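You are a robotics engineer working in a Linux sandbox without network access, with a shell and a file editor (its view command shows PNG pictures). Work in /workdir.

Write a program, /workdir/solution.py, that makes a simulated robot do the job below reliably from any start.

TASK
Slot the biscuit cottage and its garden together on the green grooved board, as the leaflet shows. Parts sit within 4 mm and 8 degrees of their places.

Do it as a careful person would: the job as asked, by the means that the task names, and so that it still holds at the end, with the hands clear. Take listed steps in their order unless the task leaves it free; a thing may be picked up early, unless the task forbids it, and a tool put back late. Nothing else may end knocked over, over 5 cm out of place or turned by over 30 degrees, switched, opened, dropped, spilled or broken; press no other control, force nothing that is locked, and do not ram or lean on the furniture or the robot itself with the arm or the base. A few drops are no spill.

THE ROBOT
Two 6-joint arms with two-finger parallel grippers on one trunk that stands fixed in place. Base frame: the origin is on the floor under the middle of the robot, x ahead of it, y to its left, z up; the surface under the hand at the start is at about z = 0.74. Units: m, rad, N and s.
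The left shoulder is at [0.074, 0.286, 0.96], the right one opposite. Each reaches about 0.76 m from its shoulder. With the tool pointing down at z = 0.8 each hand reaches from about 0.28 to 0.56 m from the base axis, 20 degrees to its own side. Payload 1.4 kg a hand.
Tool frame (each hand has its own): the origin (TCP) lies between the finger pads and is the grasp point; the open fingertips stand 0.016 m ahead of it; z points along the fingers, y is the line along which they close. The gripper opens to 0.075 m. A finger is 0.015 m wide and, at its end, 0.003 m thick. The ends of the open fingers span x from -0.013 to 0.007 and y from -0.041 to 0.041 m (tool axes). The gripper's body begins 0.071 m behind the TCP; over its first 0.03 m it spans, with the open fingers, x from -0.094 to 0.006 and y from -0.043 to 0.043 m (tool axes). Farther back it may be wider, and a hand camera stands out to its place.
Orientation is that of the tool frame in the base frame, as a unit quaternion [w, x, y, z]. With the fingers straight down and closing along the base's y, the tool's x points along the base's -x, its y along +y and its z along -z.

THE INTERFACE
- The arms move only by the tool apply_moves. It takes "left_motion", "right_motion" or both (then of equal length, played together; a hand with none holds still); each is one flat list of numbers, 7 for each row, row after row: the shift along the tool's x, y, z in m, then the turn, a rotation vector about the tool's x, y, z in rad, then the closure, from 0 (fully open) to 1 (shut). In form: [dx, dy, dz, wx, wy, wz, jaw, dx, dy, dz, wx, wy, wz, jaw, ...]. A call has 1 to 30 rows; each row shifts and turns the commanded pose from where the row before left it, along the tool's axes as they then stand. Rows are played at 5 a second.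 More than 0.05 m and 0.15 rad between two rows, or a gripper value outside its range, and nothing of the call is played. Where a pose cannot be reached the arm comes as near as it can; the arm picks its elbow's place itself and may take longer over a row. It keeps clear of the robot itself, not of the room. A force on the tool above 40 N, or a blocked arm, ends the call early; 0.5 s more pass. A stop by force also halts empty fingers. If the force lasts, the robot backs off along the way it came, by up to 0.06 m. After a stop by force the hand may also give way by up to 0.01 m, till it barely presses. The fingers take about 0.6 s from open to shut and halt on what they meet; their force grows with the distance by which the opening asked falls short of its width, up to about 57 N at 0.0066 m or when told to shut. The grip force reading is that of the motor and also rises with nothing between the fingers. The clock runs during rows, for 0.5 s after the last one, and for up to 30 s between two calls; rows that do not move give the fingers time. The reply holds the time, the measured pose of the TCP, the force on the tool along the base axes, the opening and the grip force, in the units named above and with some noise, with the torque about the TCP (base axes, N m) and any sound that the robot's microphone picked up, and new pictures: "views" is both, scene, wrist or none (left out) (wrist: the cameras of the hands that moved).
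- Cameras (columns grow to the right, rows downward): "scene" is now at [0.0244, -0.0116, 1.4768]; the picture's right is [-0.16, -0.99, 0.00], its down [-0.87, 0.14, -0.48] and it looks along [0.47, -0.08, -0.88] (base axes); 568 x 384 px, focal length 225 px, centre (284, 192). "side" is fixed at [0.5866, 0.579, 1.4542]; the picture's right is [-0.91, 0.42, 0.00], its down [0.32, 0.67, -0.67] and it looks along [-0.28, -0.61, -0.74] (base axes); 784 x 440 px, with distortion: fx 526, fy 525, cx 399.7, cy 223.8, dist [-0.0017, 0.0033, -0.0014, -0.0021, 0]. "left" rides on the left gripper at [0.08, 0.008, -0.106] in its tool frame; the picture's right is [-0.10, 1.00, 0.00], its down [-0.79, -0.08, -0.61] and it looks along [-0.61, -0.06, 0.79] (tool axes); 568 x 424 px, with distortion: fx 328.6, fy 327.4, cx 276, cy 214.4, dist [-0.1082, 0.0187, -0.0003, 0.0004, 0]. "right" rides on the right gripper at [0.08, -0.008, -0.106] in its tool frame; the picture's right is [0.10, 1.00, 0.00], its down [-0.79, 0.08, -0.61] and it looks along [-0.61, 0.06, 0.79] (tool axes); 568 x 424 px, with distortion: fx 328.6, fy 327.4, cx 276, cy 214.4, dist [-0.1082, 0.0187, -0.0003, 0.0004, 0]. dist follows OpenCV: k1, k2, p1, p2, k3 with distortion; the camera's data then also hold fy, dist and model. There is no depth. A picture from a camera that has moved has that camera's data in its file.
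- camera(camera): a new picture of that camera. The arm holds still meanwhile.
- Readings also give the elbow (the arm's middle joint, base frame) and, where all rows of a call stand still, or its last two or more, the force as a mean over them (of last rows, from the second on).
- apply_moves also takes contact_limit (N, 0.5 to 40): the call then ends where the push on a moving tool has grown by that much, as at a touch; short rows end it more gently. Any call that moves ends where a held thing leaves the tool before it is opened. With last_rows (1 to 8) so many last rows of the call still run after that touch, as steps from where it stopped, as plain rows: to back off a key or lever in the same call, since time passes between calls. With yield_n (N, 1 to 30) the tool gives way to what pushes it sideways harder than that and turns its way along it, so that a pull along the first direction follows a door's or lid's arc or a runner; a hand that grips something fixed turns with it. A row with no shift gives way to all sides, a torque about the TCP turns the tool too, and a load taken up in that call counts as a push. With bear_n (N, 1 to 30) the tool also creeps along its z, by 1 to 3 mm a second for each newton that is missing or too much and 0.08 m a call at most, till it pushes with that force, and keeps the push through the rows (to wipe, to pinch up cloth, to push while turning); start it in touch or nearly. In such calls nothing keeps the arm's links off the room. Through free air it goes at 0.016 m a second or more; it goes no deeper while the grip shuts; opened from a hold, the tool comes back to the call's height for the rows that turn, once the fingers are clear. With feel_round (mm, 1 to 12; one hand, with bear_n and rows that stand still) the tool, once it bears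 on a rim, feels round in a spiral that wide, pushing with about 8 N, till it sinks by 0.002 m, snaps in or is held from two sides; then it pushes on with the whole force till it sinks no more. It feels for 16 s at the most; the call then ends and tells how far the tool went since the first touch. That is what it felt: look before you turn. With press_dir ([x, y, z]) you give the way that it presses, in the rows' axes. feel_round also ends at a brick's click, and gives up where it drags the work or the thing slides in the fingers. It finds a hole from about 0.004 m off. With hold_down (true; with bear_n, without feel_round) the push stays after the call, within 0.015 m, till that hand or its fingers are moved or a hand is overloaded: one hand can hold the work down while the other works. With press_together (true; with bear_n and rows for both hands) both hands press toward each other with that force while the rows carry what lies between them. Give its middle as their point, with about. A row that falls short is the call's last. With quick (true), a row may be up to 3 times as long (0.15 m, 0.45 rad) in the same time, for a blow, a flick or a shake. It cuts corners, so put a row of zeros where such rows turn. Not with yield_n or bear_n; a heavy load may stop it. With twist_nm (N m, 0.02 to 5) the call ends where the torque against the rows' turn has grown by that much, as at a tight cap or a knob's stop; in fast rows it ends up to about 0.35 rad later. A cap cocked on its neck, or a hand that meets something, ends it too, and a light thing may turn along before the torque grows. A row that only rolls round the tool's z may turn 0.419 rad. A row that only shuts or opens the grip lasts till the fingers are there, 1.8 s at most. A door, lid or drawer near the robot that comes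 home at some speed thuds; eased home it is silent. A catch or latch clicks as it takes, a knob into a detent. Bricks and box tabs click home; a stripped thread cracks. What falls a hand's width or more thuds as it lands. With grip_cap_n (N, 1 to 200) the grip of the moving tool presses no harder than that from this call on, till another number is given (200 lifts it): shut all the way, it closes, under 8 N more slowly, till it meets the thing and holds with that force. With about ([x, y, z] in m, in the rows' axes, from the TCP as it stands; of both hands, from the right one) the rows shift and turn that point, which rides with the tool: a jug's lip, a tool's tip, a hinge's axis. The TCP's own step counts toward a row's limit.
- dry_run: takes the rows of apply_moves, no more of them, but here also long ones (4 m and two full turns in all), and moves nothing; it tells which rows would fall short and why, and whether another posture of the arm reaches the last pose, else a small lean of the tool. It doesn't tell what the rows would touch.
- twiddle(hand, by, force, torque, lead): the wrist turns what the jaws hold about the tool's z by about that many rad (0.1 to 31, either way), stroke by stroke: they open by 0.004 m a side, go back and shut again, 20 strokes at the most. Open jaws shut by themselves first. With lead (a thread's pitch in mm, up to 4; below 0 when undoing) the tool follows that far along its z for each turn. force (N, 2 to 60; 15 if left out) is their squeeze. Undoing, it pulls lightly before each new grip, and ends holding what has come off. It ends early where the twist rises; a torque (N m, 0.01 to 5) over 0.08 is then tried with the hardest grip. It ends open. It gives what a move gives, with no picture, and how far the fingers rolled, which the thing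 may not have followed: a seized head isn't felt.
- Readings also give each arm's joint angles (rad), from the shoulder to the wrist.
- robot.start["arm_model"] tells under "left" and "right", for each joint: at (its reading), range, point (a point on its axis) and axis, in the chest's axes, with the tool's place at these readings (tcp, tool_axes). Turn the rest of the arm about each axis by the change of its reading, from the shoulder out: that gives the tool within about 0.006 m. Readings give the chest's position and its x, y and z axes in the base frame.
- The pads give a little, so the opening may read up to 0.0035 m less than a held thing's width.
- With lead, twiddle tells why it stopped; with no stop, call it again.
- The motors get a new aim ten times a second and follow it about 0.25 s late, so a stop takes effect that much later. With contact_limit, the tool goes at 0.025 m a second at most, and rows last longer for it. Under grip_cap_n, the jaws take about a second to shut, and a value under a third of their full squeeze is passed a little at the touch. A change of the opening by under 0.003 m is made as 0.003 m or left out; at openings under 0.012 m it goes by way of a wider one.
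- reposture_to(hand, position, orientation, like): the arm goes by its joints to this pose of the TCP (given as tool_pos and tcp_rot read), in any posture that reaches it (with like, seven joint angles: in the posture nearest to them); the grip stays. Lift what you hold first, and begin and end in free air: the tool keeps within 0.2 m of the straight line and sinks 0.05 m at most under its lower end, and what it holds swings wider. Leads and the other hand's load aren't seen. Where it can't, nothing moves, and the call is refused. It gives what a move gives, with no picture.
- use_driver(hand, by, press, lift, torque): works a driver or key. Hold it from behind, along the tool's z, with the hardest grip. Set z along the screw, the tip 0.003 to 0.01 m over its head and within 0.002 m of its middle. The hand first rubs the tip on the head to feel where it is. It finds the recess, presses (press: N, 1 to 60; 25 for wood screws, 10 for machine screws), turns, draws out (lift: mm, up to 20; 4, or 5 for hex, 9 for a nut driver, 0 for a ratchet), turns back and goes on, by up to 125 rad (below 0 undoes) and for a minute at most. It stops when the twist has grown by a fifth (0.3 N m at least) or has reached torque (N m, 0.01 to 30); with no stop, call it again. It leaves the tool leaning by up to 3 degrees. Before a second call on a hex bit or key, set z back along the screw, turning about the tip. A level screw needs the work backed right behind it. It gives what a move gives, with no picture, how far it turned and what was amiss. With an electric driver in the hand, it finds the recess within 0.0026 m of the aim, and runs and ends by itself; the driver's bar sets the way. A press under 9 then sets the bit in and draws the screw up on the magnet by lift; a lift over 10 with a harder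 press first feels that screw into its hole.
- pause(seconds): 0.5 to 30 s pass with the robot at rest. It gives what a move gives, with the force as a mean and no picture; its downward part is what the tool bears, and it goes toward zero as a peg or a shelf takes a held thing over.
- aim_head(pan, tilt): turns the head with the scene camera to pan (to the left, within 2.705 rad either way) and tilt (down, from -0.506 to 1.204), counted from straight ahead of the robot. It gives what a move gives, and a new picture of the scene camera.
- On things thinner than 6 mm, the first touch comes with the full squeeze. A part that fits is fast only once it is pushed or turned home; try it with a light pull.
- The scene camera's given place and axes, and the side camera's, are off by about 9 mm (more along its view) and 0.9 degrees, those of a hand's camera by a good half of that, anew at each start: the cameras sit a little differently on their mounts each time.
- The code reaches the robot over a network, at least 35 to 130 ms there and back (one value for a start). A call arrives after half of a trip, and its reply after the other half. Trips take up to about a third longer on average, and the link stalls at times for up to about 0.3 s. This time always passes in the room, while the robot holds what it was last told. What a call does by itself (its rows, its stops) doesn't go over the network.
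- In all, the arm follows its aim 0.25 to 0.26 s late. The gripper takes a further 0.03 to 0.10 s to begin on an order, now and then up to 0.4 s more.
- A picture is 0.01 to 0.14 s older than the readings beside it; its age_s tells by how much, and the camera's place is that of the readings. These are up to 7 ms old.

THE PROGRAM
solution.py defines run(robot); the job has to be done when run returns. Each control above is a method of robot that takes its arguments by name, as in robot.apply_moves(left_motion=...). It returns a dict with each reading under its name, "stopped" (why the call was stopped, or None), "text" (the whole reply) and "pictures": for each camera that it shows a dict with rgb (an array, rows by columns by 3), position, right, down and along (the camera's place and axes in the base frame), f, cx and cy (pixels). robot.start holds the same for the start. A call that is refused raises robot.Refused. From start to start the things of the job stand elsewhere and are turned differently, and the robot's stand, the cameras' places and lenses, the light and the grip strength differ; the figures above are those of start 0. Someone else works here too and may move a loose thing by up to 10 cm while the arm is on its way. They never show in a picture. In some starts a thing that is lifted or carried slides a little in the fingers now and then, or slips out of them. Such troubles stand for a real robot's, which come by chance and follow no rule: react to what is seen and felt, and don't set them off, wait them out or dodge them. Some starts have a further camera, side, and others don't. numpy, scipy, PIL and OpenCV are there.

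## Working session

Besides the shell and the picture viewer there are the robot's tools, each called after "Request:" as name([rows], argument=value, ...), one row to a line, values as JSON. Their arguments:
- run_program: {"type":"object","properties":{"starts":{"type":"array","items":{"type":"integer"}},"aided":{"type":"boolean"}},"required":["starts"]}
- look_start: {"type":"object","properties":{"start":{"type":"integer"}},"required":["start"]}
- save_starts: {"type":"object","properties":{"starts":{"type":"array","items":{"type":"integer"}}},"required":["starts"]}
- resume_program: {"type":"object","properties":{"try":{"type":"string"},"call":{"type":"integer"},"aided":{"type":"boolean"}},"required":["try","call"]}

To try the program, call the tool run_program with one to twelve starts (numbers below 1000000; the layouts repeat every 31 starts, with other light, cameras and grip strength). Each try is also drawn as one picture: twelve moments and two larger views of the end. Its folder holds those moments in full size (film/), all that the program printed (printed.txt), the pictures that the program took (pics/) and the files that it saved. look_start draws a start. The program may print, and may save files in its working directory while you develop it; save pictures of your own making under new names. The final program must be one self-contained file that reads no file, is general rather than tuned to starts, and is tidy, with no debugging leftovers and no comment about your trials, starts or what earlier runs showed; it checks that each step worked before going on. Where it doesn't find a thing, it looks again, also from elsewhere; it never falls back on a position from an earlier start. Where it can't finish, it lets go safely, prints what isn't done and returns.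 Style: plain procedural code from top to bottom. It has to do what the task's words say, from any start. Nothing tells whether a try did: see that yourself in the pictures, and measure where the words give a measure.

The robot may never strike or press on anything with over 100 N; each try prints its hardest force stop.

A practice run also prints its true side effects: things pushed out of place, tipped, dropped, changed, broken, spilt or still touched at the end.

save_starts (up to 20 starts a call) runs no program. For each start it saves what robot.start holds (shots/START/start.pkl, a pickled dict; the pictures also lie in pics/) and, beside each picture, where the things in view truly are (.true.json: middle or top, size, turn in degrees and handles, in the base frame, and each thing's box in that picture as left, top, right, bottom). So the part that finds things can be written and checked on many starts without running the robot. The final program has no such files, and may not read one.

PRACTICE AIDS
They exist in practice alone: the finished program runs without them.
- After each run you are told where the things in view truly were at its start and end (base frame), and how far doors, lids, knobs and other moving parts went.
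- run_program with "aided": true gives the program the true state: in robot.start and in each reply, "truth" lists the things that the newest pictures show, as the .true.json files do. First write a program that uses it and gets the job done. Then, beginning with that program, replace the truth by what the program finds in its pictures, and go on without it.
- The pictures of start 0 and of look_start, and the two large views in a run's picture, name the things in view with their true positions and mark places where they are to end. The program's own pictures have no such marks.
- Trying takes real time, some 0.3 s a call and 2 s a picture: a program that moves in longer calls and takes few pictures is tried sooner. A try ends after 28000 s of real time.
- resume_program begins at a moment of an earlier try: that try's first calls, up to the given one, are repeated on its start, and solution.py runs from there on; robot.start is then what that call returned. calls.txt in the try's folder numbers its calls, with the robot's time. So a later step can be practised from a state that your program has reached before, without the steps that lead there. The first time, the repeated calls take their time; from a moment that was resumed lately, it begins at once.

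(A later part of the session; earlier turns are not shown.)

```bash
cd /workdir; cat src/f_world.py; cat fakerun.py; cat sm.sh; cat v/ends.py
```

```text
# ---------------------------------------------------------------- what is where (a Kalman filter)
# Each thing (shoulders and cameras too) has a pose in its parent's frame and six unknowns: the error
# of that pose. Each arm has twelve more: the lasting errors of its joint readings, and their play.

def spread(x, y, z, roll, pitch, yaw):
    """A covariance from uncertainties in mm and degrees."""
    return np.diag(np.square([x * MM, y * MM, z * MM, roll * DEG, pitch * DEG, yaw * DEG]))


def on_table(shift_mm, turn_deg):
    return spread(shift_mm, shift_mm, 0.01, 0.01, 0.01, turn_deg)


JOINT_ERROR, JOINT_PLAY, TOOL_ERROR = 0.045, 0.0025, 4 * MM
SHOULDER_ERROR = spread(15, 15, 15, 1e-4, 1e-4, 1e-4)
MOUNT_ERROR = spread(3, 4, 6, 0.35, 0.35, 0.35)
HEAD_ERROR = spread(8, 8, 10, 0.7, 0.7, 0.7)
FIT_ERROR = spread(0.15, 0.15, 0.15, 0.07, 0.07, 0.07)
EDGE_ON_ERROR = spread(3, 0, 3, 0, 3, 0)
SIZE_ERROR = 0.003
GROOVE_PLAY = spread(0.8, 0.4, 0.15, 0.5, 0.15, 0.4)
GOOD_SHARE, CLEARLY_BETTER = 0.45, 1.28
ENOUGH = (0.7, 0.5, 0.0)


def reset_unknowns(world, name, cov):
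    if name not in world["slots"]:
        world["slots"][name] = slice(len(world["cov"]), len(world["cov"]) + 6)
        world["cov"] = np.pad(world["cov"], (0, 6))
    slot = world["slots"][name]
    world["cov"][slot, :] = world["cov"][:, slot] = 0
    world["cov"][slot, slot] = cov


def put(world, name, kind, parent, local, cov):
    world["things"][name] = {"kind": kind, "parent": parent, "local": local}
    reset_unknowns(world, name, cov)


def loosen(world, name, cov):
    slot = world["slots"][name]
    world["cov"][slot, slot] += cov


def read_pose(reading, hand):
    w, x, y, z = reading[hand + "_tcp_rot"]
    pose = shift(*reading[hand + "_tool_pos"])
    pose[:3, :3] = Rotation.from_quat([x, y, z, w]).as_matrix()
    return pose


def joint_bias(world, hand):
    return world["bias"][hand + " error"] + world["bias"][hand + " play"]


def shoulder_of(world, hand):
    return world["things"][hand + " shoulder"]["local"]


def true_joints(world, hand):
    return world["joints"][hand] + joint_bias(world, hand)


def take_reading(world, reading):
    """Notes where the arms are; a joint that has moved has taken up its play anew."""
    world["reading"] = reading
    for hand in HANDS:
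        joints = joints_for(SHOULDER[hand], read_pose(reading, hand))
        kept = np.exp(-np.abs(joints - world["joints"].get(hand, joints)) / 0.02)
        world["joints"][hand] = joints
        slot = world["slots"][hand + " play"]
        world["bias"][hand + " play"] *= kept
        world["cov"][slot, :] *= kept[:, None]
        world["cov"][:, slot] *= kept
        world["cov"][slot, slot] += np.diag((1 - kept ** 2) * JOINT_PLAY ** 2)


def new_world(robot):
    """The arms as they read at the start: their joints may be well off, but the tools lie near where they read."""
    world = {"robot": robot, "things": {}, "slots": {}, "cov": np.zeros((0, 0)), "bias": {}, "joints": {},
             "aim": {}, "jaw": {}, "lens": {}, "random": np.random.default_rng(0), "failed": [], "drawn": np.zeros(3),
             "corners": np.array([(0.45, -0.33, TABLE_Z), (0.45, 0.2, TABLE_Z)]), "wall": -1.0, "leaflet": -1.0}
    for hand in HANDS:
        for name, sigma in ((hand + " error", JOINT_ERROR), (hand + " play", JOINT_PLAY)):
            world["bias"][name] = np.zeros(6)
            reset_unknowns(world, name, np.eye(6) * sigma ** 2)
        put(world, hand + " shoulder", None, None, SHOULDER[hand], SHOULDER_ERROR)
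        world["aim"][hand], world["jaw"][hand] = read_pose(robot.start, hand), 0.0
        picture = robot.start["pictures"].get(hand) or robot.camera(camera=hand)["pictures"][hand]
        world["lens"][hand] = make_view(picture)
        put(world, hand + " camera", None, hand, inv(world["aim"][hand]) @ camera_pose(picture), MOUNT_ERROR)
    take_reading(world, robot.start)
    for hand in HANDS:
        rates = rates_of(world, hand, pose_of(world, hand))[:3]
        both = world["cov"] @ rates.T
        world["cov"] -= both @ np.linalg.solve(rates @ both + np.eye(3) * TOOL_ERROR ** 2, both.T)
    return world


def pose_of(world, name):
    if name is None:
        return np.eye(4)
    if name in HANDS:
        return links_at(shoulder_of(world, name), true_joints(world, name))[-1]
    thing = world["things"][name]
    return pose_of(world, thing["parent"]) @ thing["local"]


def rates_of(world, name, frame):
    """How a thing moves, in this frame, with each of the filter's unknowns."""
    rates = np.zeros((6, len(world["cov"])))
    while name in world["things"]:
        rates[:, world["slots"][name]] = adjoint(inv(frame) @ pose_of(world, name))
        name = world["things"][name]["parent"]
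    if name in HANDS:
        links = links_at(shoulder_of(world, name), true_joints(world, name))
        rates[:, world["slots"][name + " shoulder"]] = adjoint(inv(frame) @ shoulder_of(world, name))
        screws = np.transpose([adjoint(inv(frame) @ link)[:, 3 + axis] for link, axis in zip(links, JOINT_AXES)])
        rates[:, world["slots"][name + " error"]] = rates[:, world["slots"][name + " play"]] = screws
    return rates


def children(world, parent):
    return [name for name, thing in world["things"].items() if thing["parent"] == parent and thing["kind"]]


def bodies_of(world, names):
    return [{"pose": pose_of(world, name), "solids": SHAPES[world["things"][name]["kind"]]} for name in names]


def all_but(world, names):
    return [name for name, thing in world["things"].items() if thing["kind"] and name not in names]


def arm_now(world, hand):
    return arm_bodies(shoulder_of(world, hand), true_joints(world, hand), world["reading"][hand + "_grip_width"] + MM)


def occluders(world, camera, names):
    """Everything but these things that may stand in the camera's way."""
    bodies = bodies_of(world, all_but(world, names))
    for hand in HANDS:
        bodies += arm_now(world, hand)[:3 if camera == hand + " camera" else None]
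    return bodies


def own_axes(world, name, cov):
    """A covariance in a thing's own axes, from one given at the tool that holds it, or else in the room's axes."""
    parent, pose = world["things"][name]["parent"], pose_of(world, name)
    turned = adjoint(inv(pose) @ (pose_of(world, parent) if parent in HANDS else shift(*pose[:3, 3])))
    return turned @ cov @ turned.T


def showing(world, name):
    """What a thing is known by: itself and what stands on it, but a white rack on the white mat by its parts alone."""
    return [name] * (name not in RACK_GROOVES) + children(world, name) or [name]


def track(world, view, name, slacks=()):
    """Matches a thing to the picture and, if it fits, learns from that.

    Each slack is a way in which the thing may have been displaced; one is taken only if it fits far
    better, and none for a biscuit seen edge on. Returns the share of edges that match, or None where
    the thing is out of sight."""
    view["pose"], frame, group = pose_of(world, view["camera"]), pose_of(world, name), showing(world, name)
    movers, others = bodies_of(world, group), occluders(world, view["camera"], group)
    rates = rates_of(world, name, frame) - rates_of(world, view["camera"], frame)
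    sight = carry(inv(frame), view["pose"][:3, 3])
    known = rates @ world["cov"] @ rates.T + FIT_ERROR
    known[:3, :3] += np.outer(sight, sight) * SIZE_ERROR ** 2
    if world["things"][name]["kind"] in HALF_OUTLINES and abs(unit(sight)[1]) < 0.3:
        known, slacks = known + EDGE_ON_ERROR, ()
    best = None
    for slack, enough in zip([np.zeros((6, 6))] + [own_axes(world, name, slack) for slack in slacks], ENOUGH):
        result = fit(view, movers, others, frame, known + slack)
        if result and (best is None or result["share"] > CLEARLY_BETTER * best["share"]):
            best = dict(result, slack=slack)
        if best and best["share"] > enough:
            break
    if best is None or best["count"] < 12:
        return None
    if best["share"] >= GOOD_SHARE:
        loosen(world, name, best["slack"])
        prior = known + best["slack"]
        gain = world["cov"] @ rates.T @ np.linalg.inv(prior)
        world["cov"] -= gain @ (prior - best["cov"]) @ gain.T
        change = gain @ best["six"]
        for key, slot in world["slots"].items():
            if key in world["bias"]:
                world["bias"][key] += change[slot]
            elif key in world["things"]:
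                thing = world["things"][key]
                thing["local"] = thing["local"] @ from_six(change[slot] * (1, 1, 1, 1, 1, thing["kind"] != "gumdrop"))
    return best["share"]


def put_rack(world, rack, pose, cov):
    put(world, rack, rack, None, pose, cov)
    for number, (kind, x, y, heading) in enumerate(RACK_GROOVES[rack]):
        put(world, f"{kind} {number + 1}", kind, rack, spot(x, y, RACK_TOP, heading), GROOVE_PLAY)


"""control-flow test with a perfect kinematic robot: fakerun.py SEED [layouts]"""
import os;os.environ['OMP_NUM_THREADS']='1';os.environ['OPENBLAS_NUM_THREADS']='1'
from devw import *
import time,sys,json,core,glob,copy,traceback
from multiprocessing import Pool
OUT=[]
class Kin:
    class Refused(Exception): pass
    def __init__(s,st):
        s.start=st;s.r={k:v for k,v in st.items() if k!='pictures'};s.P={h:read_pose(st,h) for h in HANDS};s.held={h:0 for h in HANDS};s.n=0
    def apply_moves(s,**a):
        s.n+=1
        if s.n>1500: raise RuntimeError('too many calls')
        r=dict(s.r,stopped=None,text='')
        for h in HANDS:
            if h+'_motion' in a:
                for row in np.reshape(a[h+'_motion'],(-1,7)):
                    assert np.linalg.norm(row[:3])<=.05 and np.linalg.norm(row[3:6])<=.15,row
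                    s.P[h]=s.P[h]@from_six(row[:6])
                o=(1-row[6])*.075
                if o>s.held[h]: s.held[h]=0
                r[h+'_grip_width']=max(o,s.held[h]);r[h+'_gripper_force']=10*bool(s.held[h])
                x,y,z,w=Rotation.from_matrix(s.P[h][:3,:3]).as_quat();r[h+'_tcp_rot']=[w,x,y,z];r[h+'_tool_pos']=s.P[h][:3,3].copy()
        s.r=r;return r
_sq=core.squeeze
def squeeze(w,h,g,k): w['robot'].held[h]=g['width'];_sq(w,h,g,k)
core.squeeze=squeeze
core.look=lambda w,c:{}
core.track=lambda w,v,n,s=():.8
def wrap(name,after):
    g=getattr(core,name)
    def h(*a,**k):
        r=g(*a,**k);after(r,*a,**k);return r
    setattr(core,name,h)
wrap('travel',lambda r,w,h,g,*a:r or g is not PARK[h] or OUT.append('NOPARK '+h[0]))
wrap('take',lambda r,w,p:(r and p['cost']<3.5) or OUT.append('take%s %s %s %.1f'%('' if r else '!',p['pick']['name'],p['hand'][0],p['cost'])))
wrap('set_in',lambda r,w,h,g,n,s:r or OUT.append('set! '+n))
wrap('rake',lambda r,w,n,a,d:OUT.append('rake%s %s %d'%('' if r else '!',n,d*1e3)))
core.seek=lambda w,n:OUT.append('seek '+n) or True
def world_of(s,seed):
    st=start(s);w=true_world(st,truth(s),Kin(st));lay=json.load(open('/workdir/layout.json'))[str(s)];w['wall']=lay['wall'];w['leaflet']=lay['leaflet'];rng=np.random.default_rng(s+seed*100)
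    for h in HANDS:
        cov=w['cov'];ix=np.r_[w['slots'][h+' error'],w['slots'][h+' shoulder']];e=rng.multivariate_normal(np.zeros(12),cov[np.ix_(ix,ix)])*.8
        w['bias'][h+' error']=e[:6];w['things'][h+' shoulder']['local']=w['things'][h+' shoulder']['local']@from_six(e[6:])
    for i,(x,y) in enumerate(lay['gum']): put(w,f'gumdrop {i+1}','gumdrop',None,shift(x,max(y,lay['wall']+.014),.74),on_table(1,1))
    mark_room(w);w['front']=skin_of(bodies_of(w,children(w,None)))[:,0].min()
    return w,rng
def disturb(w,rng,name):
    g=[name,*children(w,name)];T=cKDTree(skin_of(bodies_of(w,all_but(w,g))));home=w['things'][name]['local']
    for _ in range(200):
        a,d=rng.uniform(0,6.283),rng.uniform(.04,.1);w['things'][name]['local']=shift(d*np.cos(a),d*np.sin(a))@home@turn(z=rng.uniform(-.3,.3))
        k=skin_of(bodies_of(w,g))[::3]
        if T.query(k)[0].min()>.006 and k[:,0].min()>.17 and k[:,1].min()>w['wall']+.004 and all(is_free(w,p) for p in k[::20]):
            OUT.append('MOVED %s %s'%(name,np.round(pose_of(w,name)[:2,3]*1e3).astype(int)));mark_room(w);return
    w['things'][name]['local']=home
def one(s):
    seed=int(sys.argv[1]);w,rng=world_of(int(s),seed);OUT.clear();t0=time.process_time();b=pose_of(w,'board').copy()
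    try:
        park_both(w)
        for name in rng.choice(['board','board','gumdrop 1','gumdrop 2','gumdrop 1','gumdrop 2','roof 1','roof 2'],2,replace=False): disturb(w,rng,str(name))
        for kind in ORDER:
            if not build(w,kind):
                OUT.append(kind+' ******');pickle.dump({k:v for k,v in w.items() if k!='robot'},open(f'/tmp/fail_{seed}_{s}.pkl','wb'));break
        else: return_board(w);review(w)
        clear_hands(w)
        if np.linalg.norm(w['drawn'])>.05: OUT.append('drawn %d'%(np.linalg.norm(w['drawn'])*1e3))
    except Exception: OUT.append(traceback.format_exc())
    o=[x for i,x in enumerate(OUT) if i==0 or x!=OUT[i-1]]
    return '%s %.2f %4d '%(s,b[0,3],np.degrees(np.arctan2(b[1,0],b[0,0])))+'|'.join(o if len(o)<16 else o[:12]+['...']+o[-3:])+' %ds'%(time.process_time()-t0)
if __name__=='__main__':
    for l in Pool(2).imap_unordered(one,sys.argv[2:] or list(map(str,range(31)))): print(l,flush=True)
#!/bin/bash
for d in /workdir/runs/$1_*; do echo "== $(basename $d)"; grep -E "END|DROP|worst|FAILED|SEEK|sought|survey False|RAKE|!!|set False|took False|Error" $d/dev.txt | sed 's/np.float64//g;s/  */ /g' | cut -c1-130 | head -${2:-14}; done
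"""ends.py RUN: crops round the cottage in the last hand pictures that show it"""
import sys,glob,cv2,numpy as np
tiles=[]
for d in sorted(glob.glob(f'/workdir/runs/{sys.argv[1]}_*'),key=lambda d:int(d.split('start')[1])):
    got=0
    for f in sorted(glob.glob(d+'/pics/*.png'),key=lambda f:-int(f.split('/')[-1].split('_')[0]))[:8]:
        im=cv2.imread(f);b,g,r=[im[...,i].astype(float)+8 for i in range(3)]
        pink=((r/g>1.3)&(r/g<2.1)&(b/g>1.0)&(r>110)).astype(np.uint8)
        n,lab,st,c=cv2.connectedComponentsWithStats(cv2.dilate(pink,np.ones((15,15))))
        if n<2 or 'scene' in f or got==2: continue
        k=1+st[1:,4].argmax();x,y=c[k];s=130
        if st[k,4]<1500: continue
        t=cv2.getRectSubPix(im,(2*s,2*s),(float(x),float(y)));t=cv2.resize(t[::-1,::-1],(330,330),interpolation=cv2.INTER_CUBIC)
        cv2.putText(t,d.split('start')[1]+' '+f.split('/')[-1][:-4],(4,16),0,.55,(255,0,0),2);tiles.append(t);got+=1
    tiles+=[np.zeros((330,330,3),np.uint8)]*(2-got)
tiles+=[np.zeros((330,330,3),np.uint8)]*(-len(tiles)%4)
cv2.imwrite('/workdir/v/o.png',np.vstack([np.hstack(tiles[i:i+4]) for i in range(0,len(tiles),4)]))
```

```bash
cd /workdir; cat solution.py; cat runs/061*/printed.txt; cat sol_dev.py; grep -n "aim" src/i_look.py src/g_plan.py; cat mk.sh; cat ed.py
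```

```text
import sys; sys.path.insert(0,'/workdir')
from core import *
def run(robot):
    w=new_world(robot)
    for h in HANDS: play(w,h,[as_read(w,h,j) for j in joint_line(true_joints(w,h),PARK[h],.04)],.048)
    def probe(tag,h):
        A=w['aim'][h];L=[]
        for d in np.r_[np.eye(3),-np.eye(3)]*.025:
            play(w,h,[shift(*d)@A,A],.006);l=lead_of(w,h);L.append(np.r_[A[:3,:3]@l[:3]*1e3,A[:3,:3]@l[3:]/DEG])
        print(tag,h,np.mean(L,0).round(1),np.std(L,0).round(1))
    for h in HANDS:
        probe('base',h)
        for k in range(2):
            w['aim'][h]=w['aim'][h]@from_six(np.r_[.004,-.007,.005,.01,-.02,0]*(1-2*k))
            probe('drift',h)
            A=w['aim'][h];x,y,z,s=Rotation.from_matrix(A[:3,:3]).as_quat();t=w['reading']['t'];j=np.array(w['reading'][h+'_joint angles'])
            r=robot.reposture_to(hand=h,position=A[:3,3].tolist(),orientation=[s,x,y,z],like=list(w['reading'][h+'_joint angles']))
            take_reading(w,r);print('took',r['t']-t,r['stopped'],(np.array(r[h+'_joint angles'])-j).round(3),(lead_of(w,h)[:3]*1e3).round(1),r['text'][:100].replace('\n','|'))
            probe('after',h)
base left [ 0.1  0.2  0.8  0.  -0.2 -0. ] [1.  0.4 1.2 0.1 0.2 0.2]
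drift left [ 2.2 -7.1 -5.3 -0.3 -1.3 -0.5] [1.1 0.4 1.1 0.1 0.2 0.2]
took 0.8000000000000043 None [ 0.035 -0.019  0.     0.04  -0.038  0.016  0.016] [-0.  -0.3 -0.2] t: 42.2|left_tool_pos: [0.3322, 0.3233, 1.1438]|left_tcp_rot: [0.486, 0.004, 0.874, -0.003]|left_for
after left [ 0.   0.3  0.5 -0.1 -0.1  0.2] [1.1 0.2 1.2 0.  0.3 0.3]
drift left [-1.8  7.1  6.2  0.2  1.   0.6] [0.7 0.5 0.9 0.1 0.2 0.2]
took 0.7999999999999972 None [-0.027  0.021  0.    -0.051  0.046 -0.012 -0.013] [-0.9  0.6 -0.5] t: 76.5|left_tool_pos: [0.3299, 0.3294, 1.1489]|left_tcp_rot: [0.482, -0.001, 0.876, 0.0]|left_force
after left [ 0.2  0.1  0.7 -0.  -0.2  0. ] [0.9 0.4 1.1 0.1 0.2 0.2]
base right [-0.2  0.  -0.2  0.2 -0.1  0.1] [1.  0.2 1.1 0.1 0.3 0.2]
drift right [ 2.1 -7.1 -6.2 -0.1 -1.2 -0.5] [1.1 0.3 1.6 0.1 0.4 0.1]
took 0.7999999999999972 None [-0.038 -0.014  0.     0.044 -0.042 -0.021 -0.013] [ 0.2  0.3 -0.3] t: 127.8|left_tool_pos: [0.3303, 0.3303, 1.1497]|left_tcp_rot: [0.48, -0.001, 0.877, 0.002]|left_for
after right [ 0.   0.1 -0.   0.1 -0.  -0. ] [1.  0.5 1.7 0.  0.4 0.2]
drift right [-2.1  6.9  6.2  0.4  1.   0.3] [1.1 0.5 1.4 0.  0.3 0.3]
took 0.9000000000000057 None [ 0.026  0.025  0.    -0.055  0.052  0.013  0.019] [-0.2  0.6 -0.2] t: 162.3|left_tool_pos: [0.3303, 0.3303, 1.1499]|left_tcp_rot: [0.48, -0.001, 0.877, 0.002]|left_for
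after right [-0.1  0.1  0.  -0.2 -0.2 -0.1] [0.9 0.2 1.4 0.  0.3 0.2]
import sys; sys.path.insert(0,'/workdir')
import devrun,core
def run(robot): devrun.main(robot,core.run)
src/i_look.py:343:    world["robot"].aim_head(pan=0.0, tilt=1.05)
#!/bin/bash
# builds the self-contained solution.py
python3 - <<'PY'
import glob
parts=[open(f).read().strip('\n') for f in sorted(glob.glob('/workdir/src/*.py'))]
open('/workdir/solution.py','w').write('\n\n\n'.join(parts)+'\n')
PY
python3 -m pyflakes /workdir/solution.py 2>/dev/null; python3 -c "import ast;ast.parse(open('/workdir/solution.py').read())" && wc /workdir/solution.py
def sub(f,*pairs):
    s=open('/workdir/src/'+f.removesuffix('.py')+'.py').read()
    for a,b in pairs:
        assert s.count(a)==1,(f,s.count(a),a)
        s=s.replace(a,b)
    open('/workdir/src/'+f.removesuffix('.py')+'.py','w').write(s)
def redo(f,start,end,new):
    s=open('/workdir/src/'+f.removesuffix('.py')+'.py').read();a=s.index(start);b=s.index(end,a+1) if end else len(s)
    open('/workdir/src/'+f.removesuffix('.py')+'.py','w').write(s[:a]+new+s[b:])
```

```bash
cd /workdir; cat devrun.py; cat pl.sh; cat v/pics.py; grep -c . runs/060_start136/dev.txt; grep -n -i "toadstool" runs/060_start136/dev.txt | head -20
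```

```text
"""dev wrapper: logs world snapshots at each picture, and prints what the helpers do"""
import sys,time,copy,pickle
import core
from core import *
LOG=[];T0=time.time()
def say(*a): print('%4d'%(time.time()-T0),*a,flush=True)
def snap(w): return copy.deepcopy({k:(v.astype('f8') if k=='cov' else v) for k,v in w.items() if k not in('robot','reading','lens')})|{'reading':{k:v for k,v in w['reading'].items() if k not in('pictures','arm_model')}}
def f(x,k=1e3,n=1): return np.round(np.asarray(x,float)*k,n)
def six(x): return '%s %s'%(f(x[:3]),f(x[3:],1/DEG))
class Spy:
    def __init__(s,r): s.r=r;s.start=r.start;s.Refused=r.Refused;s.n=0;s.truth=None
    def __getattr__(s,k):
        def call(**a):
            r=getattr(s.r,k)(**a);s.n+=1;s.last=r
            if r.get('truth'): s.truth=r['truth']
            ex=[l for l in r['text'].split('\n') if 'sound' in l or 'reach' in l or 'leant' in l or 'clear of' in l]
            if r.get('stopped') or ex: say('  !! call',s.n,k,r.get('stopped'),ex)
            return r
        return call
def wrap(name,after):
    g=getattr(core,name)
    def h(*a,**k):
        r=g(*a,**k);after(r,*a,**k);return r
    setattr(core,name,h)
def _look(v,w,c):
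    pic=dict(w['robot'].last['pictures'][c]);pic['rgb']=cv2.imencode('.png',pic['rgb'])[1]
    LOG.append({'world':snap(w),'camera':c,'pic':pic,'call':w['robot'].n,'truth':w['robot'].truth});v['no']=len(LOG)-1
wrap('look',_look)
_track=core.track
def track_(w,v,name,*a,**k):
    b=inv(pose_of(w,v['camera']))@pose_of(w,name);l=w['things'][name]['local'].copy();r=_track(w,v,name,*a,**k)
    say('   pic',v.get('no'),v['camera'][:5],name,None if r is None else round(r,2),'rel',f(np.linalg.norm(to_six(inv(b)@inv(pose_of(w,v['camera']))@pose_of(w,name))[:3])),'own',six(to_six(inv(l)@w['things'][name]['local'])),true_off(w,name) if w['things'][name]['parent'] in('board',*HANDS) else '')
    if 'no' in v: LOG[v['no']]['after']=snap(w)
    return r
core.track=track_
wrap('travel',lambda r,w,h,*a,**k:say('  travel',h,r,f(pose_of(w,h)[:3,3],1,3),'lead',six(core.lead_of(w,h)),'call',w['robot'].n))
def main(robot,body):
    out=sys.stdout;sys.stdout=open('dev.txt','w',buffering=1)
    try: body(Spy(robot))
    except Exception:
        import traceback;traceback.print_exc(file=sys.stdout);traceback.print_exc(file=out)
    finally:
        pickle.dump(LOG,open('log.pkl','wb'));pickle.dump(STEPS,open('steps.pkl','wb'));sys.stdout=out
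        pickle.dump([x for h in HANDS for x in [e for e in LOG if e['camera']==h][:1]],open('lens.pkl','wb'))
def desc(p):
    T=p['grip']['tool'];return '%s %s %s%+d at %s tilt %d cost %.1f to %s %s'%(p['pick']['name'],p['hand'],'face' if p['grip']['width']<.012 else 'edge',round(np.degrees(np.arctan2(T[2,0],-T[2,2]))),f(T[:3,3],n=0),round(to_six(p['place']['tilt'])[3]/DEG),p['cost'],p['place']['parent'],f(p['place']['local'][:2,3],n=0))
_take=core.take
def take_(w,p):
    say('TAKE',desc(p),'call',w['robot'].n);r=_take(w,p);say(' took',r,w['reading'][p['hand']+'_grip_width'],w['reading'][p['hand']+'_gripper_force'],'call',w['robot'].n);return r
core.take=take_
def _set(r,w,h,g,n,seat):
    k=w['things'][n]['kind'];say(' set',r,n,'misfit',f(min(dev_misfit(w,n,q) for q in PLACES[k]),1),'pre',' '.join(TR),'call',w['robot'].n,'t',w['reading']['t']);TR.clear()
_seek=core.seek
def seek_(w,n):
    b=pose_of(w,n)[:3,3];say('SEEK',n,f(b,n=0),'call',w['robot'].n);r=_seek(w,n);say(' sought',r,n,f(pose_of(w,n)[:3,3],n=0));return r
core.seek=seek_
_rake=core.rake
def rake_(w,n,t,d):
    say('RAKE',n,six(to_six(pose_of(w,n))),'way',f(pose_of(w,n)[:2,:3]@t,1,2),f(d),'call',w['robot'].n);r=_rake(w,n,t,d);say(' raked',r,n,six(to_six(pose_of(w,n))));return r
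core.rake=rake_
wrap('table_sightings',lambda r,w,v,n,*a:say('   sight',n,[(round(float(s),2),*f(p[:2,3],n=0).tolist()) for s,p in r]))
wrap('set_in',_set)
_off=core.offset_from;TR=[]
def off_(w,n,t,way):
    r=_off(w,n,t,way);h=w['things'][n]['parent'];e='%.1f/%.1f/%.0f'%(r[0]*1e3,r[1]*1e3,-(pose_of(w,h)[:3,:3]@core.lead_of(w,h)[:3])@way*1e3)
    if not TR or TR[-1]!=e: TR.append(e)
    return r
core.offset_from=off_
def _low(r,*a): say('  lower',r,' '.join(TR));TR.clear()
wrap('lower',_low)
def _lin(r,*a): say('  line',r,' '.join(TR));TR.clear()
wrap('line_up',_lin)
wrap('sway',lambda r,*a:TR.append('W'))
wrap('watch',lambda r,w,h,n,*a,**k:say('  watch',h,r,'dist',f(np.linalg.norm((pose_of(w,h+' camera')-pose_of(w,n[0]))[:3,3]),n=0)))
STEPS=[]
_open=core.open_work
def open_(w,k):
    if not STEPS or STEPS[-1]['call']!=w['robot'].n: STEPS.append({'call':w['robot'].n,'kind':k,'world':snap(w)})
    return _open(w,k)
core.open_work=open_
def restore(robot,run,call):
    import glob
    d=glob.glob(f'/workdir/runs/{run}*/')[0];S=[s for s in pickle.load(open(d+'steps.pkl','rb')) if s['call']==call][0]
    w=S['world'];w.setdefault('drawn',np.zeros(3));w.setdefault('front',.2);w['robot']=robot;robot.n=call;w['lens']={}
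    for h in HANDS:
        q=dict(next(x for x in pickle.load(open(d+'lens.pkl','rb')) if x['camera']==h)['pic']);q['rgb']=cv2.imdecode(q['rgb'],1);w['lens'][h]=make_view(q);LOG.append({'camera':h,'pic':dict(q,rgb=cv2.imencode('.png',q['rgb'])[1]),'world':snap(w)})
    return w,S['kind']
def true_off(w,name):
    '''true minus estimated place of a part's middle against the board (board axes, mm)'''
    T=w['robot'].truth
    if not T: return ''
    k=w['things'][name]['kind'];B=[t for t in T if 'board' in t['name']];P=[t for t in T if t['name'].startswith(k)]
    if not(B and P) or k not in SKINS or k=='board': return ''
    Bt=shift(*B[0]['centre'][:2],TABLE_Z)@turn(z=B[0]['yaw']*DEG)
    e=carry(inv(pose_of(w,'board'))@pose_of(w,name),(SKINS[k].min(0)+SKINS[k].max(0))/2)
    t=min(P,key=lambda t:np.linalg.norm(carry(inv(Bt),np.array(t['centre']))-e))
    return 'TRUE-EST %s tilt %s/%.0f'%(f(carry(inv(Bt),np.array(t['centre']))-e),t['tilt'],np.degrees(np.arccos(pose_of(w,name)[2,2])))
def _reach(r,w,h,g,*a): say('   reach',r,six(to_six(inv(g)@pose_of(w,h))),'call',w['robot'].n)
wrap('reach',_reach)
def _survey(r,w):
    say('survey',r)
    for n in children(w,None): say('  ',n,six(to_six(pose_of(w,n))))
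wrap('survey',_survey)
wrap('build',lambda r,w,k:r or say('FAILED',k))
_review=core.review
def review_(w): say('REVIEW call',w['robot'].n);_review(w)
core.review=review_
def _end(r,w):
    say('END t',w['reading']['t'],'cpu',round(time.process_time()),'open',{k:len(_open(w,k)[0]) for k in ORDER if _open(w,k)[0]})
    say('  worst',max((min(dev_misfit(w,n,q) for q in PLACES[t['kind']]),n) for n,t in w['things'].items() if t['kind'] in PLACES))
wrap('clear_hands',_end)
def dev_misfit(w,n,q):
    return core.misfit(w,n,pose_of(w,'board')@q)
wrap('measure_room',lambda r,w,v:say('  room wall',f(w['wall'],n=0),'leaflet',f(w['leaflet'],n=0)))
wrap('squeeze',lambda r,w,h,*a:say('   squeezed',f(w['reading'][h+'_grip_width']),w['reading'][h+'_gripper_force']))

PLAYS=open('plays.txt','w',buffering=1) if 'runs' not in __import__('os').listdir('.') else None
def _play(r,w,h,*a,**k):
    if PLAYS:
        R=w['reading'];T=read_pose(R,h);L=core.lead_of(w,h)
        print(w['robot'].n,h[0],'t',R['t'],'pos',f(T[:3,3]),'lead',f(T[:3,:3]@L[:3]),f(T[:3,:3]@L[3:],1/DEG),'dq',f(joints_for(SHOULDER[h],w['aim'][h])-w['joints'][h],n=0),'q',f(w['joints'][h],1,2),'F',R.get(h+'_force'),f(R[h+'_grip_width']),R[h+'_gripper_force'],file=PLAYS)
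wrap('play',_play)

def tilt_of(P): return round(float(np.degrees(np.arccos(np.clip(P[2,2],-1,1)))))
def _lp(r,w,k,clues,near):
    say('   likely',[(round(float(s),2),*f(carry(p,SKINS[k].mean(0)),n=0).tolist(),tilt_of(p)) for s,p in r]);LOG[-1]['likely']=(k,near,r)
wrap('likely_poses',_lp)
def _ft(r,w,n,near):
    k=w['things'][n]['kind'];P=pose_of(w,n);T=[t for t in w['robot'].truth or [] if t['name'].startswith(k)];m=carry(P,(SKINS[k].min(0)+SKINS[k].max(0))/2)
    t=min(T,key=lambda t:np.linalg.norm(t['centre']-m),default=None)
    say('  tumbled',r,n,f(m,n=0),'tilt',tilt_of(P),t and (f(t['centre'],n=0),t.get('tilt')))
wrap('find_tumbled',_ft)
#!/bin/bash
# pl.sh RUN first last
awk -v a=$2 -v b=$3 '$1>=a && $1<=b' /workdir/runs/$1*/plays.txt | sed 's/  */ /g;s/\[ /[/g;s/ \]/]/g;s/, / /g'
import cv2,numpy as np,glob,sys
ims=[]
for n in sys.argv[2:]:
    f=glob.glob(f'/workdir/runs/{sys.argv[1]}*/pics/{int(n):03d}_*.png')[0];im=cv2.imread(f);im=im if 'scene' in f else im[::-1,::-1];im=cv2.resize(im,(500,374)).copy();cv2.putText(im,f.split('/')[-1][:-4],(5,20),0,.7,(0,255,255),2);ims.append(im)
while len(ims)%3: ims.append(ims[0]*0)
cv2.imwrite('/workdir/v/o.png',np.vstack([np.hstack(ims[i:i+3]) for i in range(0,len(ims),3)]))
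1042
319: 699 TAKE toadstool 6 right edge-7 at [-0. -1. 31.] tilt 0 cost 0.0 to board [-85. -52.] call 355
333: 741    pic 91 left  toadstool 6 0.45 rel 0.0 own [0. 0. 0.] [0. 0. 0.] 
335: 743    pic 92 right toadstool 6 0.53 rel 6.1 own [-0.5  4.8 -3.7] [ 1.6 -0.4  0.1] 
344: 775    pic 95 left  toadstool 6 0.83 rel 5.4 own [ 0.2 -4.2  2. ] [-2.9 -0.4  1.1] 
346: 777    pic 96 right toadstool 6 0.45 rel 0.0 own [0. 0. 0.] [0. 0. 0.] 
356: 806    pic 100 left  toadstool 6 0.53 rel 1.1 own [ 0.2  0.6 -0.1] [ 1.2 -0.3  0. ] 
358: 808    pic 101 right toadstool 6 0.53 rel 0.8 own [-0.  -0.6 -0.4] [-0.8 -0.2  0.3] 
368: 844    pic 105 left  toadstool 6 0.69 rel 1.6 own [-0.   1.  -0.3] [ 1.7  0.1 -0.1] 
370: 845    pic 106 right toadstool 6 0.52 rel 0.2 own [-0.  -0.2 -0.1] [-0.9 -0.1  0.5] 
377: 861  set False toadstool 6 misfit [22.8  0.6] pre 8.2/1.8/1 call 425 t 795.6
383: 888    pic 110 left  toadstool 6 0.66 rel 1.4 own [0.  1.3 0. ] [ 2.5 -0.1  0. ] 
385: 890    pic 111 right toadstool 6 0.46 rel 0.2 own [-0.1 -0.2 -0. ] [-0.6 -0.1  0.1] 
395: 918    pic 115 left  toadstool 6 0.72 rel 1.0 own [-0.   0.2 -0.2] [ 0.3 -0.   0. ] 
397: 919    pic 116 right toadstool 6 0.42 rel 0.0 own [0. 0. 0.] [0. 0. 0.] 
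407: 949    pic 120 left  toadstool 6 0.91 rel 1.0 own [-0.  -0.4 -0.2] [-1.   0.1 -0.1] 
409: 950    pic 121 right toadstool 6 0.45 rel 0.0 own [0. 0. 0.] [0. 0. 0.] 
419: 981    pic 125 left  toadstool 6 0.66 rel 1.5 own [ 0.   1.1 -0.3] [ 2.1  0.  -0.2] 
421: 983    pic 126 right toadstool 6 0.46 rel 0.4 own [-0.1 -0.3 -0.1] [-1.1 -0.1  0.2] 
433:1010  set False toadstool 6 misfit [24.4  0.5] pre 10.1/0.7/1 call 495 t 896.8
438:1034    pic 135 left  toadstool 6 0.56 rel 2.0 own [ 0.3  1.4 -0.1] [ 2.6 -0.6 -0.1] 
```

```bash
cd /workdir; sed -n 319,378p runs/060_start136/dev.txt | cut -c1-170; python3 v/pics.py 060_start136 91 92 95 96 100 101 2>&1; ls runs/060_start136/pics | sed -n 85,105p | tr '\n' ' '
```

```text
 699 TAKE toadstool 6 right edge-7 at [-0. -1. 31.] tilt 0 cost 0.0 to board [-85. -52.] call 355
 702   travel right True [ 0.438 -0.365  0.832] lead [1.4 0.5 3.7] [ 0.4  0.3 -0.2] call 356
 703    pic 90 right garden rack 0.78 rel 2.1 own [ 0.3 -0.3 -0. ] [ 0.  -0.  -0.1] 
 703    reach True [-1.3  0.4 -3.5] [-0.6 -0.2  0.3] call 357
 704    reach True [ 0.2 -1.1  0.4] [0.1 0.1 0.1] call 358
 705    reach True [-0.3 -0.5 -0.1] [ 0.1  0.  -0. ] call 359
 708    squeezed 42.6 10.3
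 710    reach True [-0.6 -0.3 -1.7] [0.  0.1 0.1] call 363
 710  took True 0.0426 10.1 call 363
 715   travel left True [0.325 0.328 1.15 ] lead [-0.4 -0.9 -1.5] [ 0.3 -0.2 -0.3] call 364
 722   travel right True [0.414 0.022 0.8  ] lead [ 0.3 -1.4  4.9] [-0.5 -0.  -0.1] call 365
 739   travel left True [0.401 0.197 0.903] lead [-0.2  0.   1.9] [ 0.3  0.  -0.3] call 367
 739   watch left True dist 352.0
 740    pic 91 left  board 0.68 rel 4.6 own [-0.4 -0.2 -0. ] [ 0.  -0.  -0.2] 
 741    pic 91 left  toadstool 6 0.45 rel 0.0 own [0. 0. 0.] [0. 0. 0.] 
 743    pic 92 right board 0.61 rel 1.1 own [-0.1  0.2  0. ] [-0. -0. -0.] 
 743    pic 92 right toadstool 6 0.53 rel 6.1 own [-0.5  4.8 -3.7] [ 1.6 -0.4  0.1] 
 746    pic 93 right board 0.65 rel 1.1 own [0.1 0.2 0. ] [-0.  0. -0.] 
 747    pic 94 right board 0.61 rel 0.3 own [-0.  0.  0.] [-0. -0.  0.] 
 747   line True 20.7/4.9/4 14.1/3.0/2 12.6/0.2/2
 752   lower False 12.6/0.2/2 9.0/1.7/4 5.9/1.3/6 6.0/0.9/12
 756    reach True [ 0.8 -0.3 -0.5] [ 0.  -0.1  0. ] call 379
 774   travel left True [0.302 0.125 0.873] lead [ 0.4 -1.4  2.6] [0.3 0.1 0. ] call 381
 774   watch left True dist 321.0
 775    pic 95 left  board 0.73 rel 2.0 own [-0.3 -0.5  0. ] [ 0.  -0.   0.1] 
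 775    pic 95 left  toadstool 6 0.83 rel 5.4 own [ 0.2 -4.2  2. ] [-2.9 -0.4  1.1] 
 777    pic 96 right board 0.63 rel 1.5 own [0.5 0.3 0. ] [-0.  -0.  -0.1] 
 777    pic 96 right toadstool 6 0.45 rel 0.0 own [0. 0. 0.] [0. 0. 0.] 
 779    pic 97 right board 0.64 rel 0.2 own [-0.   0.1 -0. ] [-0. -0. -0.] 
 781    pic 98 right board 0.62 rel 0.3 own [-0.   0.1 -0. ] [-0. -0. -0.] 
 784    pic 99 right board 0.66 rel 0.5 own [-0. -0.  0.] [-0. -0.  0.] 
 784   line True 6.7/3.3/1 24.5/8.7/-4 23.2/2.4/3 18.0/0.7/5 14.0/0.9/3
 787   lower False 14.0/0.9/3 10.0/0.5/4 10.0/0.2/9
 791    reach True [-0.2 -0.5 -0.6] [-0.1 -0.1  0. ] call 394
 805   travel left True [0.36  0.189 0.917] lead [-0.6 -1.   3.3] [ 0.2 -0.2  0.1] call 395
 805   watch left True dist 371.0
 806    pic 100 left  board 0.77 rel 2.3 own [-0.5 -0.4 -0. ] [ 0.  -0.  -0.1] 
 806    pic 100 left  toadstool 6 0.53 rel 1.1 own [ 0.2  0.6 -0.1] [ 1.2 -0.3  0. ] 
 808    pic 101 right board 0.64 rel 1.0 own [0.2 0.1 0. ] [-0.  0.  0.] 
 808    pic 101 right toadstool 6 0.53 rel 0.8 own [-0.  -0.6 -0.4] [-0.8 -0.2  0.3] 
 810    pic 102 right board 0.66 rel 0.6 own [0.1 0.  0. ] [-0.  0.  0.] 
 812    pic 103 right board 0.62 rel 0.7 own [0. 0. 0.] [-0. -0.  0.] 
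 814    pic 104 right board 0.63 rel 0.5 own [-0.  0.  0.] [-0.  0.  0.] 
 814   line True 11.0/3.0/1 21.0/3.2/-4 24.3/2.5/4 15.7/1.1/4 14.2/0.9/3
 819   lower False 14.2/0.9/3 10.5/0.2/5 7.5/1.6/7 7.3/1.9/12
 823    reach True [-1.   0.1 -1.1] [-0.1  0.  -0.2] call 409
 842   travel left True [0.371 0.188 0.873] lead [ 1.5 -0.3  3. ] [ 0.3  0.  -0.3] call 411
 842   watch left True dist 337.0
 843    pic 105 left  board 0.72 rel 4.2 own [-0.2 -1.  -0. ] [ 0.  -0.  -0.2] 
 844    pic 105 left  toadstool 6 0.69 rel 1.6 own [-0.   1.  -0.3] [ 1.7  0.1 -0.1] 
 845    pic 106 right board 0.62 rel 1.2 own [-0.   0.6  0. ] [-0. -0.  0.] 
 845    pic 106 right toadstool 6 0.52 rel 0.2 own [-0.  -0.2 -0.1] [-0.9 -0.1  0.5] 
 848    pic 107 right board 0.62 rel 0.2 own [0.1 0.1 0. ] [-0. -0.  0.] 
 850    pic 108 right board 0.65 rel 0.6 own [0.1 0.  0. ] [-0. -0.  0.] 
 852    pic 109 right board 0.62 rel 0.6 own [ 0. -0.  0.] [-0. -0.  0.] 
 852   line True 7.9/2.1/1 21.8/2.0/-4 17.5/0.5/-2 21.1/2.5/3 16.4/0.8/4
 857   lower False 16.4/0.8/4 13.3/0.6/6 8.4/2.2/6 7.5/2.1/11
 861    reach True [-1.  -0.  -1.6] [ 0. -0. -0.] call 425
 861  set False toadstool 6 misfit [22.8  0.6] pre 8.2/1.8/1 call 425 t 795.6
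 866   travel left True [0.324 0.331 1.15 ] lead [ 0.2 -1.4  1.5] [-0.2 -0.2  0.1] call 426
Traceback (most recent call last):
  File "/workdir/v/pics.py", line 4, in <module>
    f=glob.glob(f'/workdir/runs/{sys.argv[1]}*/pics/{int(n):03d}_*.png')[0];im=cv2.imread(f);im=im if 'scene' in f else im[::-1,::-1];im=cv2.resize(im,(500,374)).copy();cv2.putText(im,f.split('/')[-1][:-4],(5,20),0,.7,(0,255,255),2);ims.append(im)
      ~~~~~~~~~~~~~~~~~~~~~~~~~~~~~~~~~~~~~~~~~~~~~~~~~~~~~~~~~~~~~~~~~~^^^
IndexError: list index out of range
1031_left.json 1031_left.png 1032_right.json 1032_right.png 1034_right.json 1034_right.png 1036_right.json 1036_right.png 1038_right.json 1038_right.png 1040_right.json 1040_right.png 1042_right.json 1042_right.png 1044_right.json 1044_right.png 1046_right.json 1046_right.png 1048_right.json 1048_right.png 1051_left.json 
```

```bash
cd /workdir; cat devw.py; ls v; cat src/c_shapes.py
```

```text
from core import *
from lib0 import start,truth
import pickle
def kind_of(t): return t['name'].replace(' biscuit','').replace('grooved ','')
def rack_pose(T,rack):
    ks={k for k,*_ in RACK_GROOVES[rack]};P=[t for t in T if kind_of(t) in ks]
    yaw=np.median([t['yaw'] for t in P]);R=turn(z=yaw*DEG)
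    u=[t for t in P if sum(k==kind_of(t) for k,*_ in RACK_GROOVES[rack])==sum(kind_of(q)==kind_of(t) for q in P)]
    c=np.mean([t['centre'] for t in u],0);m=np.mean([(x,y,0) for k,x,y,_ in RACK_GROOVES[rack] if k in map(kind_of,u)],0)*MM
    return shift(*(c-carry(R,m))[:2],TABLE_Z)@R
class Fake:
    def __init__(s,st): s.start=st
def true_world(st,T=None,robot=None,s=(.5,.4)):
    T=T or st['truth'];w=new_world(robot or Fake(st));n=0
    for t in T:
        p=shift(*t['centre'][:2],TABLE_Z)@turn(z=t['yaw']*DEG)
        if kind_of(t)=='board': put(w,'board','board',None,p,on_table(*s))
        if kind_of(t)=='roof': n+=1;put(w,f'roof {n}','roof',None,p,on_table(*s))
    for r in RACK_GROOVES: put_rack(w,r,rack_pose(T,r),on_table(*s))
    return w
def view_of(w,r,c):
    v=make_view(r['pictures'][c]);v['camera']=c+' camera'
    if c not in HANDS and v['camera'] not in w['things']: put(w,v['camera'],None,None,v['pose'],HEAD_ERROR)
    v['pose']=pose_of(w,v['camera']);return v
def show(w,v,names=None,z=2,**k):
    v['pose']=pose_of(w,v['camera']);names=names or all_but(w,[])
    return draw(v,bodies_of(w,names),occluders(w,v['camera'],names),z=z,flip=v['camera'].split()[0] in HANDS,**k)
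def load(run):
    import glob
    L=pickle.load(open(glob.glob(f'/workdir/runs/{run}*/log.pkl')[0],'rb'));return L
def at(L,i,key='world'):
    import copy
    e=L[i];w=copy.deepcopy(e.get(key,e['world']));p=dict(e['pic']);p['rgb']=cv2.imdecode(p['rgb'],1)
    v=make_view(p);v['camera']=e['camera']+' camera';v['pose']=pose_of(w,v['camera'])
    w['lens']={}
    for h in HANDS:
        q=dict(next(x for x in L if x['camera']==h)['pic']);q['rgb']=cv2.imdecode(q['rgb'],1);w['lens'][h]=make_view(q)
    return w,v
L010.png
L011.png
__pycache__
a.png
a.txt
agg.py
arm.py
armd.py
b.png
b.txt
body1.py
body2.py
body3.py
bodyD.pkl
c.png
d88.png
d88.py
dbg.py
ends.py
f12.txt
f18.txt
f21.txt
f29.txt
fake.txt
front.py
gp.png
gp.py
gp2.py
gr.py
gr2.py
gs.py
gs2.py
gum.json
gum.py
gw.py
hand.py
hd.py
heads.pkl
hv.py
layout.py
lead.py
leaf.py
leaf2.py
leaf3.py
lie.py
lie2.py
lie3.py
low.py
o.png
p3b.txt
peg.py
pics.py
plan0.txt
rk.py
room.png
room.py
room2.py
rp.py
rp2.py
s103.py
s103b.py
share.py
sq.py
t1.png
t1.py
t106.py
t106b.py
t106c.py
t122.py
t18.py
t2.py
t25.py
t3.png
t3.py
t4.py
t5.py
t6.png
t6.py
tl.py
tl1.txt
tl2.txt
top.png
w18.pkl
w25.pkl
wall.py
wall2.py
# ---------------------------------------------------------------- the kit (mm)
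# A standing biscuit has x along it, y through it and z up from the middle of its foot.

LAWN_TOP, RACK_TOP, RAIL = 5, 8, 9
SLOPE = np.arctan2(38, 56)
SLOPE_FRAME = shift(z=100 * MM) @ turn(y=SLOPE) @ shift(x=42.5 * MM)
TAB = carry(SLOPE_FRAME, np.array([(7, 0, 0), (7, 0, 9), (4, 0, 13), (-4, 0, 13), (-7, 0, 9), (-7, 0, 0)]) * MM)
TIERS = [(34, 0), (34, 10), (36, 18), (23, 36), (29, 36), (17, 58), (21.5, 58)]
HALF_OUTLINES = {
    "wall": [(54, 0), (54, 60), (41.6, 60), (39.6, 57), (39.6, 30.5), (30.4, 30.5), (30.4, 57), (28.4, 60)],
    "gable": [(27, 0), (27, 11), (31.4, 17), (31.4, 31), (40.6, 31), (40.6, 17), (45, 11), (45, 0), (56, 0), (56, 62),
              *(TAB[:, ::2] / MM), (3.8, 97.4), (3.8, 115.5), (2.3, 118)],
    "cleft tree": TIERS + [(13, 72), (6.6, 72), (4.6, 69), (4.6, 38)],
    "pointed tree": [(4.6, 39), (4.6, 17), (9, 11), (9, 0)] + TIERS + [(0, 90)],
    "toadstool": [(11, 0), (11, 10), (9, 24), (22, 24), (20.3, 33.2), (15.6, 41), (8.4, 46.2), (0, 48)],
    "frog": [(22, 0), (22, 11), (27, 19.5), (19, 26.5), (21, 38.5), (18.5, 50), (14, 54), (8.5, 53.5), (4, 48.5),
             (0, 47.5)],
    "gate": [(22, 0), (22, 30), (20.3, 36.1), (15.6, 41.3), (8.4, 44.8), (0, 46)],
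    "fence": [(34, 0), (34, 30), (25.5, 38), (17, 30), (8.5, 38), (0, 30)],
}
GUMDROP = np.array([(12.2, 0), (12.1, 5), (11.7, 10), (10.5, 14.5), (8.7, 18.5), (5, 21.2), (1, 22)])
ICING = {"cleft tree": "leaf", "pointed tree": "fir", "toadstool": "red", "frog": "leaf", "gate": "yellow"}
GROOVE_LENGTH = {"wall": 115.1, "gable": 119.2, "cleft tree": 75.2, "pointed tree": 75.2, "toadstool": 29.2,
                 "frog": 51.3, "gate": 51.3, "fence": 75.2}

# Kind, x, y and heading in degrees of each groove.
BOARD_GROOVES = [("cleft tree", 82, 55.5, 0), ("wall", -81, 35.5, 90), ("wall", -9, 35.5, 90),
                 ("toadstool", -85, -52.5, 0), ("frog", 62, -34.5, 0), ("gate", 0, -91.5, 0),
                 ("fence", -132, -39.5, 90), ("fence", 132, -39.5, 90), ("fence", -72, -91.5, 0), ("fence", 72, -91.5, 0)]
RACK_GROOVES = {
    "house rack": [("wall", 0, -63, 0), ("wall", 0, -21, 0), ("gable", 0, 21, 0), ("gable", 0, 63, 0)],
    "garden rack": [("fence", -46, -90, 0), ("fence", 46, -90, 0), ("fence", -46, -45, 0), ("fence", 46, -45, 0),
                    ("gate", -46, 0, 0), ("toadstool", 46, 0, 0), ("frog", -46, 45, 0), ("cleft tree", 46, 45, 0),
                    ("pointed tree", -46, 90, 0)],
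}
PLATES = ("board", *RACK_GROOVES)
PATH = [(-54, -5.5), (-45.7, -43.6), (-14.2, -65.1), (-8.6, -95), (9.9, -93), (2.3, -54.6), (-30, -32.6), (-36.6, -1.7)]


def spot(x, y, z, heading):
    return shift(x * MM, y * MM, z * MM) @ turn(z=heading * DEG)


def grooved_plate(length, width, top, grooves, paint, rail_paint):
    return [prism([rectangle(0, 0, length, width)], 0, top, paint, paint, step=4)] + [
        prism([rectangle(0, 0, GROOVE_LENGTH[kind], 14.7)], 0, RAIL, rail_paint, paint, spot(x, y, top, heading), 4)
        for kind, x, y, heading in grooves]


SHAPES = {kind: [prism([mirrored(half)], -4, 4, ICING.get(kind, "biscuit"), "biscuit", UPRIGHT, 2.5)]
          for kind, half in HALF_OUTLINES.items()}
SHAPES["roof"] = [prism([rectangle(0, 0, 112, 58), rectangle(-35, 0, 10, 15.6)[::-1], rectangle(35, 0, 10, 15.6)[::-1]],
                        0, 8, "pink", "biscuit")]
SHAPES["gumdrop"] = [dome(GUMDROP, "red")]
SHAPES["house rack"] = grooved_plate(132, 160, RACK_TOP, RACK_GROOVES["house rack"], "rack", "rack")
SHAPES["garden rack"] = grooved_plate(182, 216, RACK_TOP, RACK_GROOVES["garden rack"], "rack", "rack")
SHAPES["board"] = grooved_plate(290, 215, LAWN_TOP, BOARD_GROOVES, "lawn", "rail") + [
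    prism([ellipse(65.4, -43.5, 42.2, 33.5, 60)], LAWN_TOP, LAWN_TOP + 0.05, "pond", "pond"),
    prism([PATH], LAWN_TOP, LAWN_TOP + 0.05, "path", "path")]
SKINS = {kind: np.concatenate([solid["skin"] for solid in solids]) for kind, solids in SHAPES.items()}

# Where the parts belong in the board's frame, and the order of the leaflet's steps.
HOUSE = spot(-45, 35.5, LAWN_TOP, 0)
PLACES = {kind: [spot(x, y, LAWN_TOP, heading) for k, x, y, heading in BOARD_GROOVES if k == kind]
          for kind, *_ in BOARD_GROOVES}
PLACES["pointed tree"] = [PLACES["cleft tree"][0] @ turn(z=90 * DEG)]
PLACES["gable"] = [HOUSE @ shift(y=y * MM) for y in (-35, 35)]
PLACES["roof"] = [HOUSE @ turn(z=side) @ SLOPE_FRAME @ turn(z=90 * DEG) for side in (0, np.pi)]
PLACES["gumdrop"] = [gable @ shift(z=108.5 * MM) for gable in PLACES["gable"]]
COVERED = ("cleft tree", "wall", "gable")
ORDER = ["cleft tree", "wall", "pointed tree", "gable", "roof", "toadstool", "frog", "gumdrop", "gate", "fence"]
```

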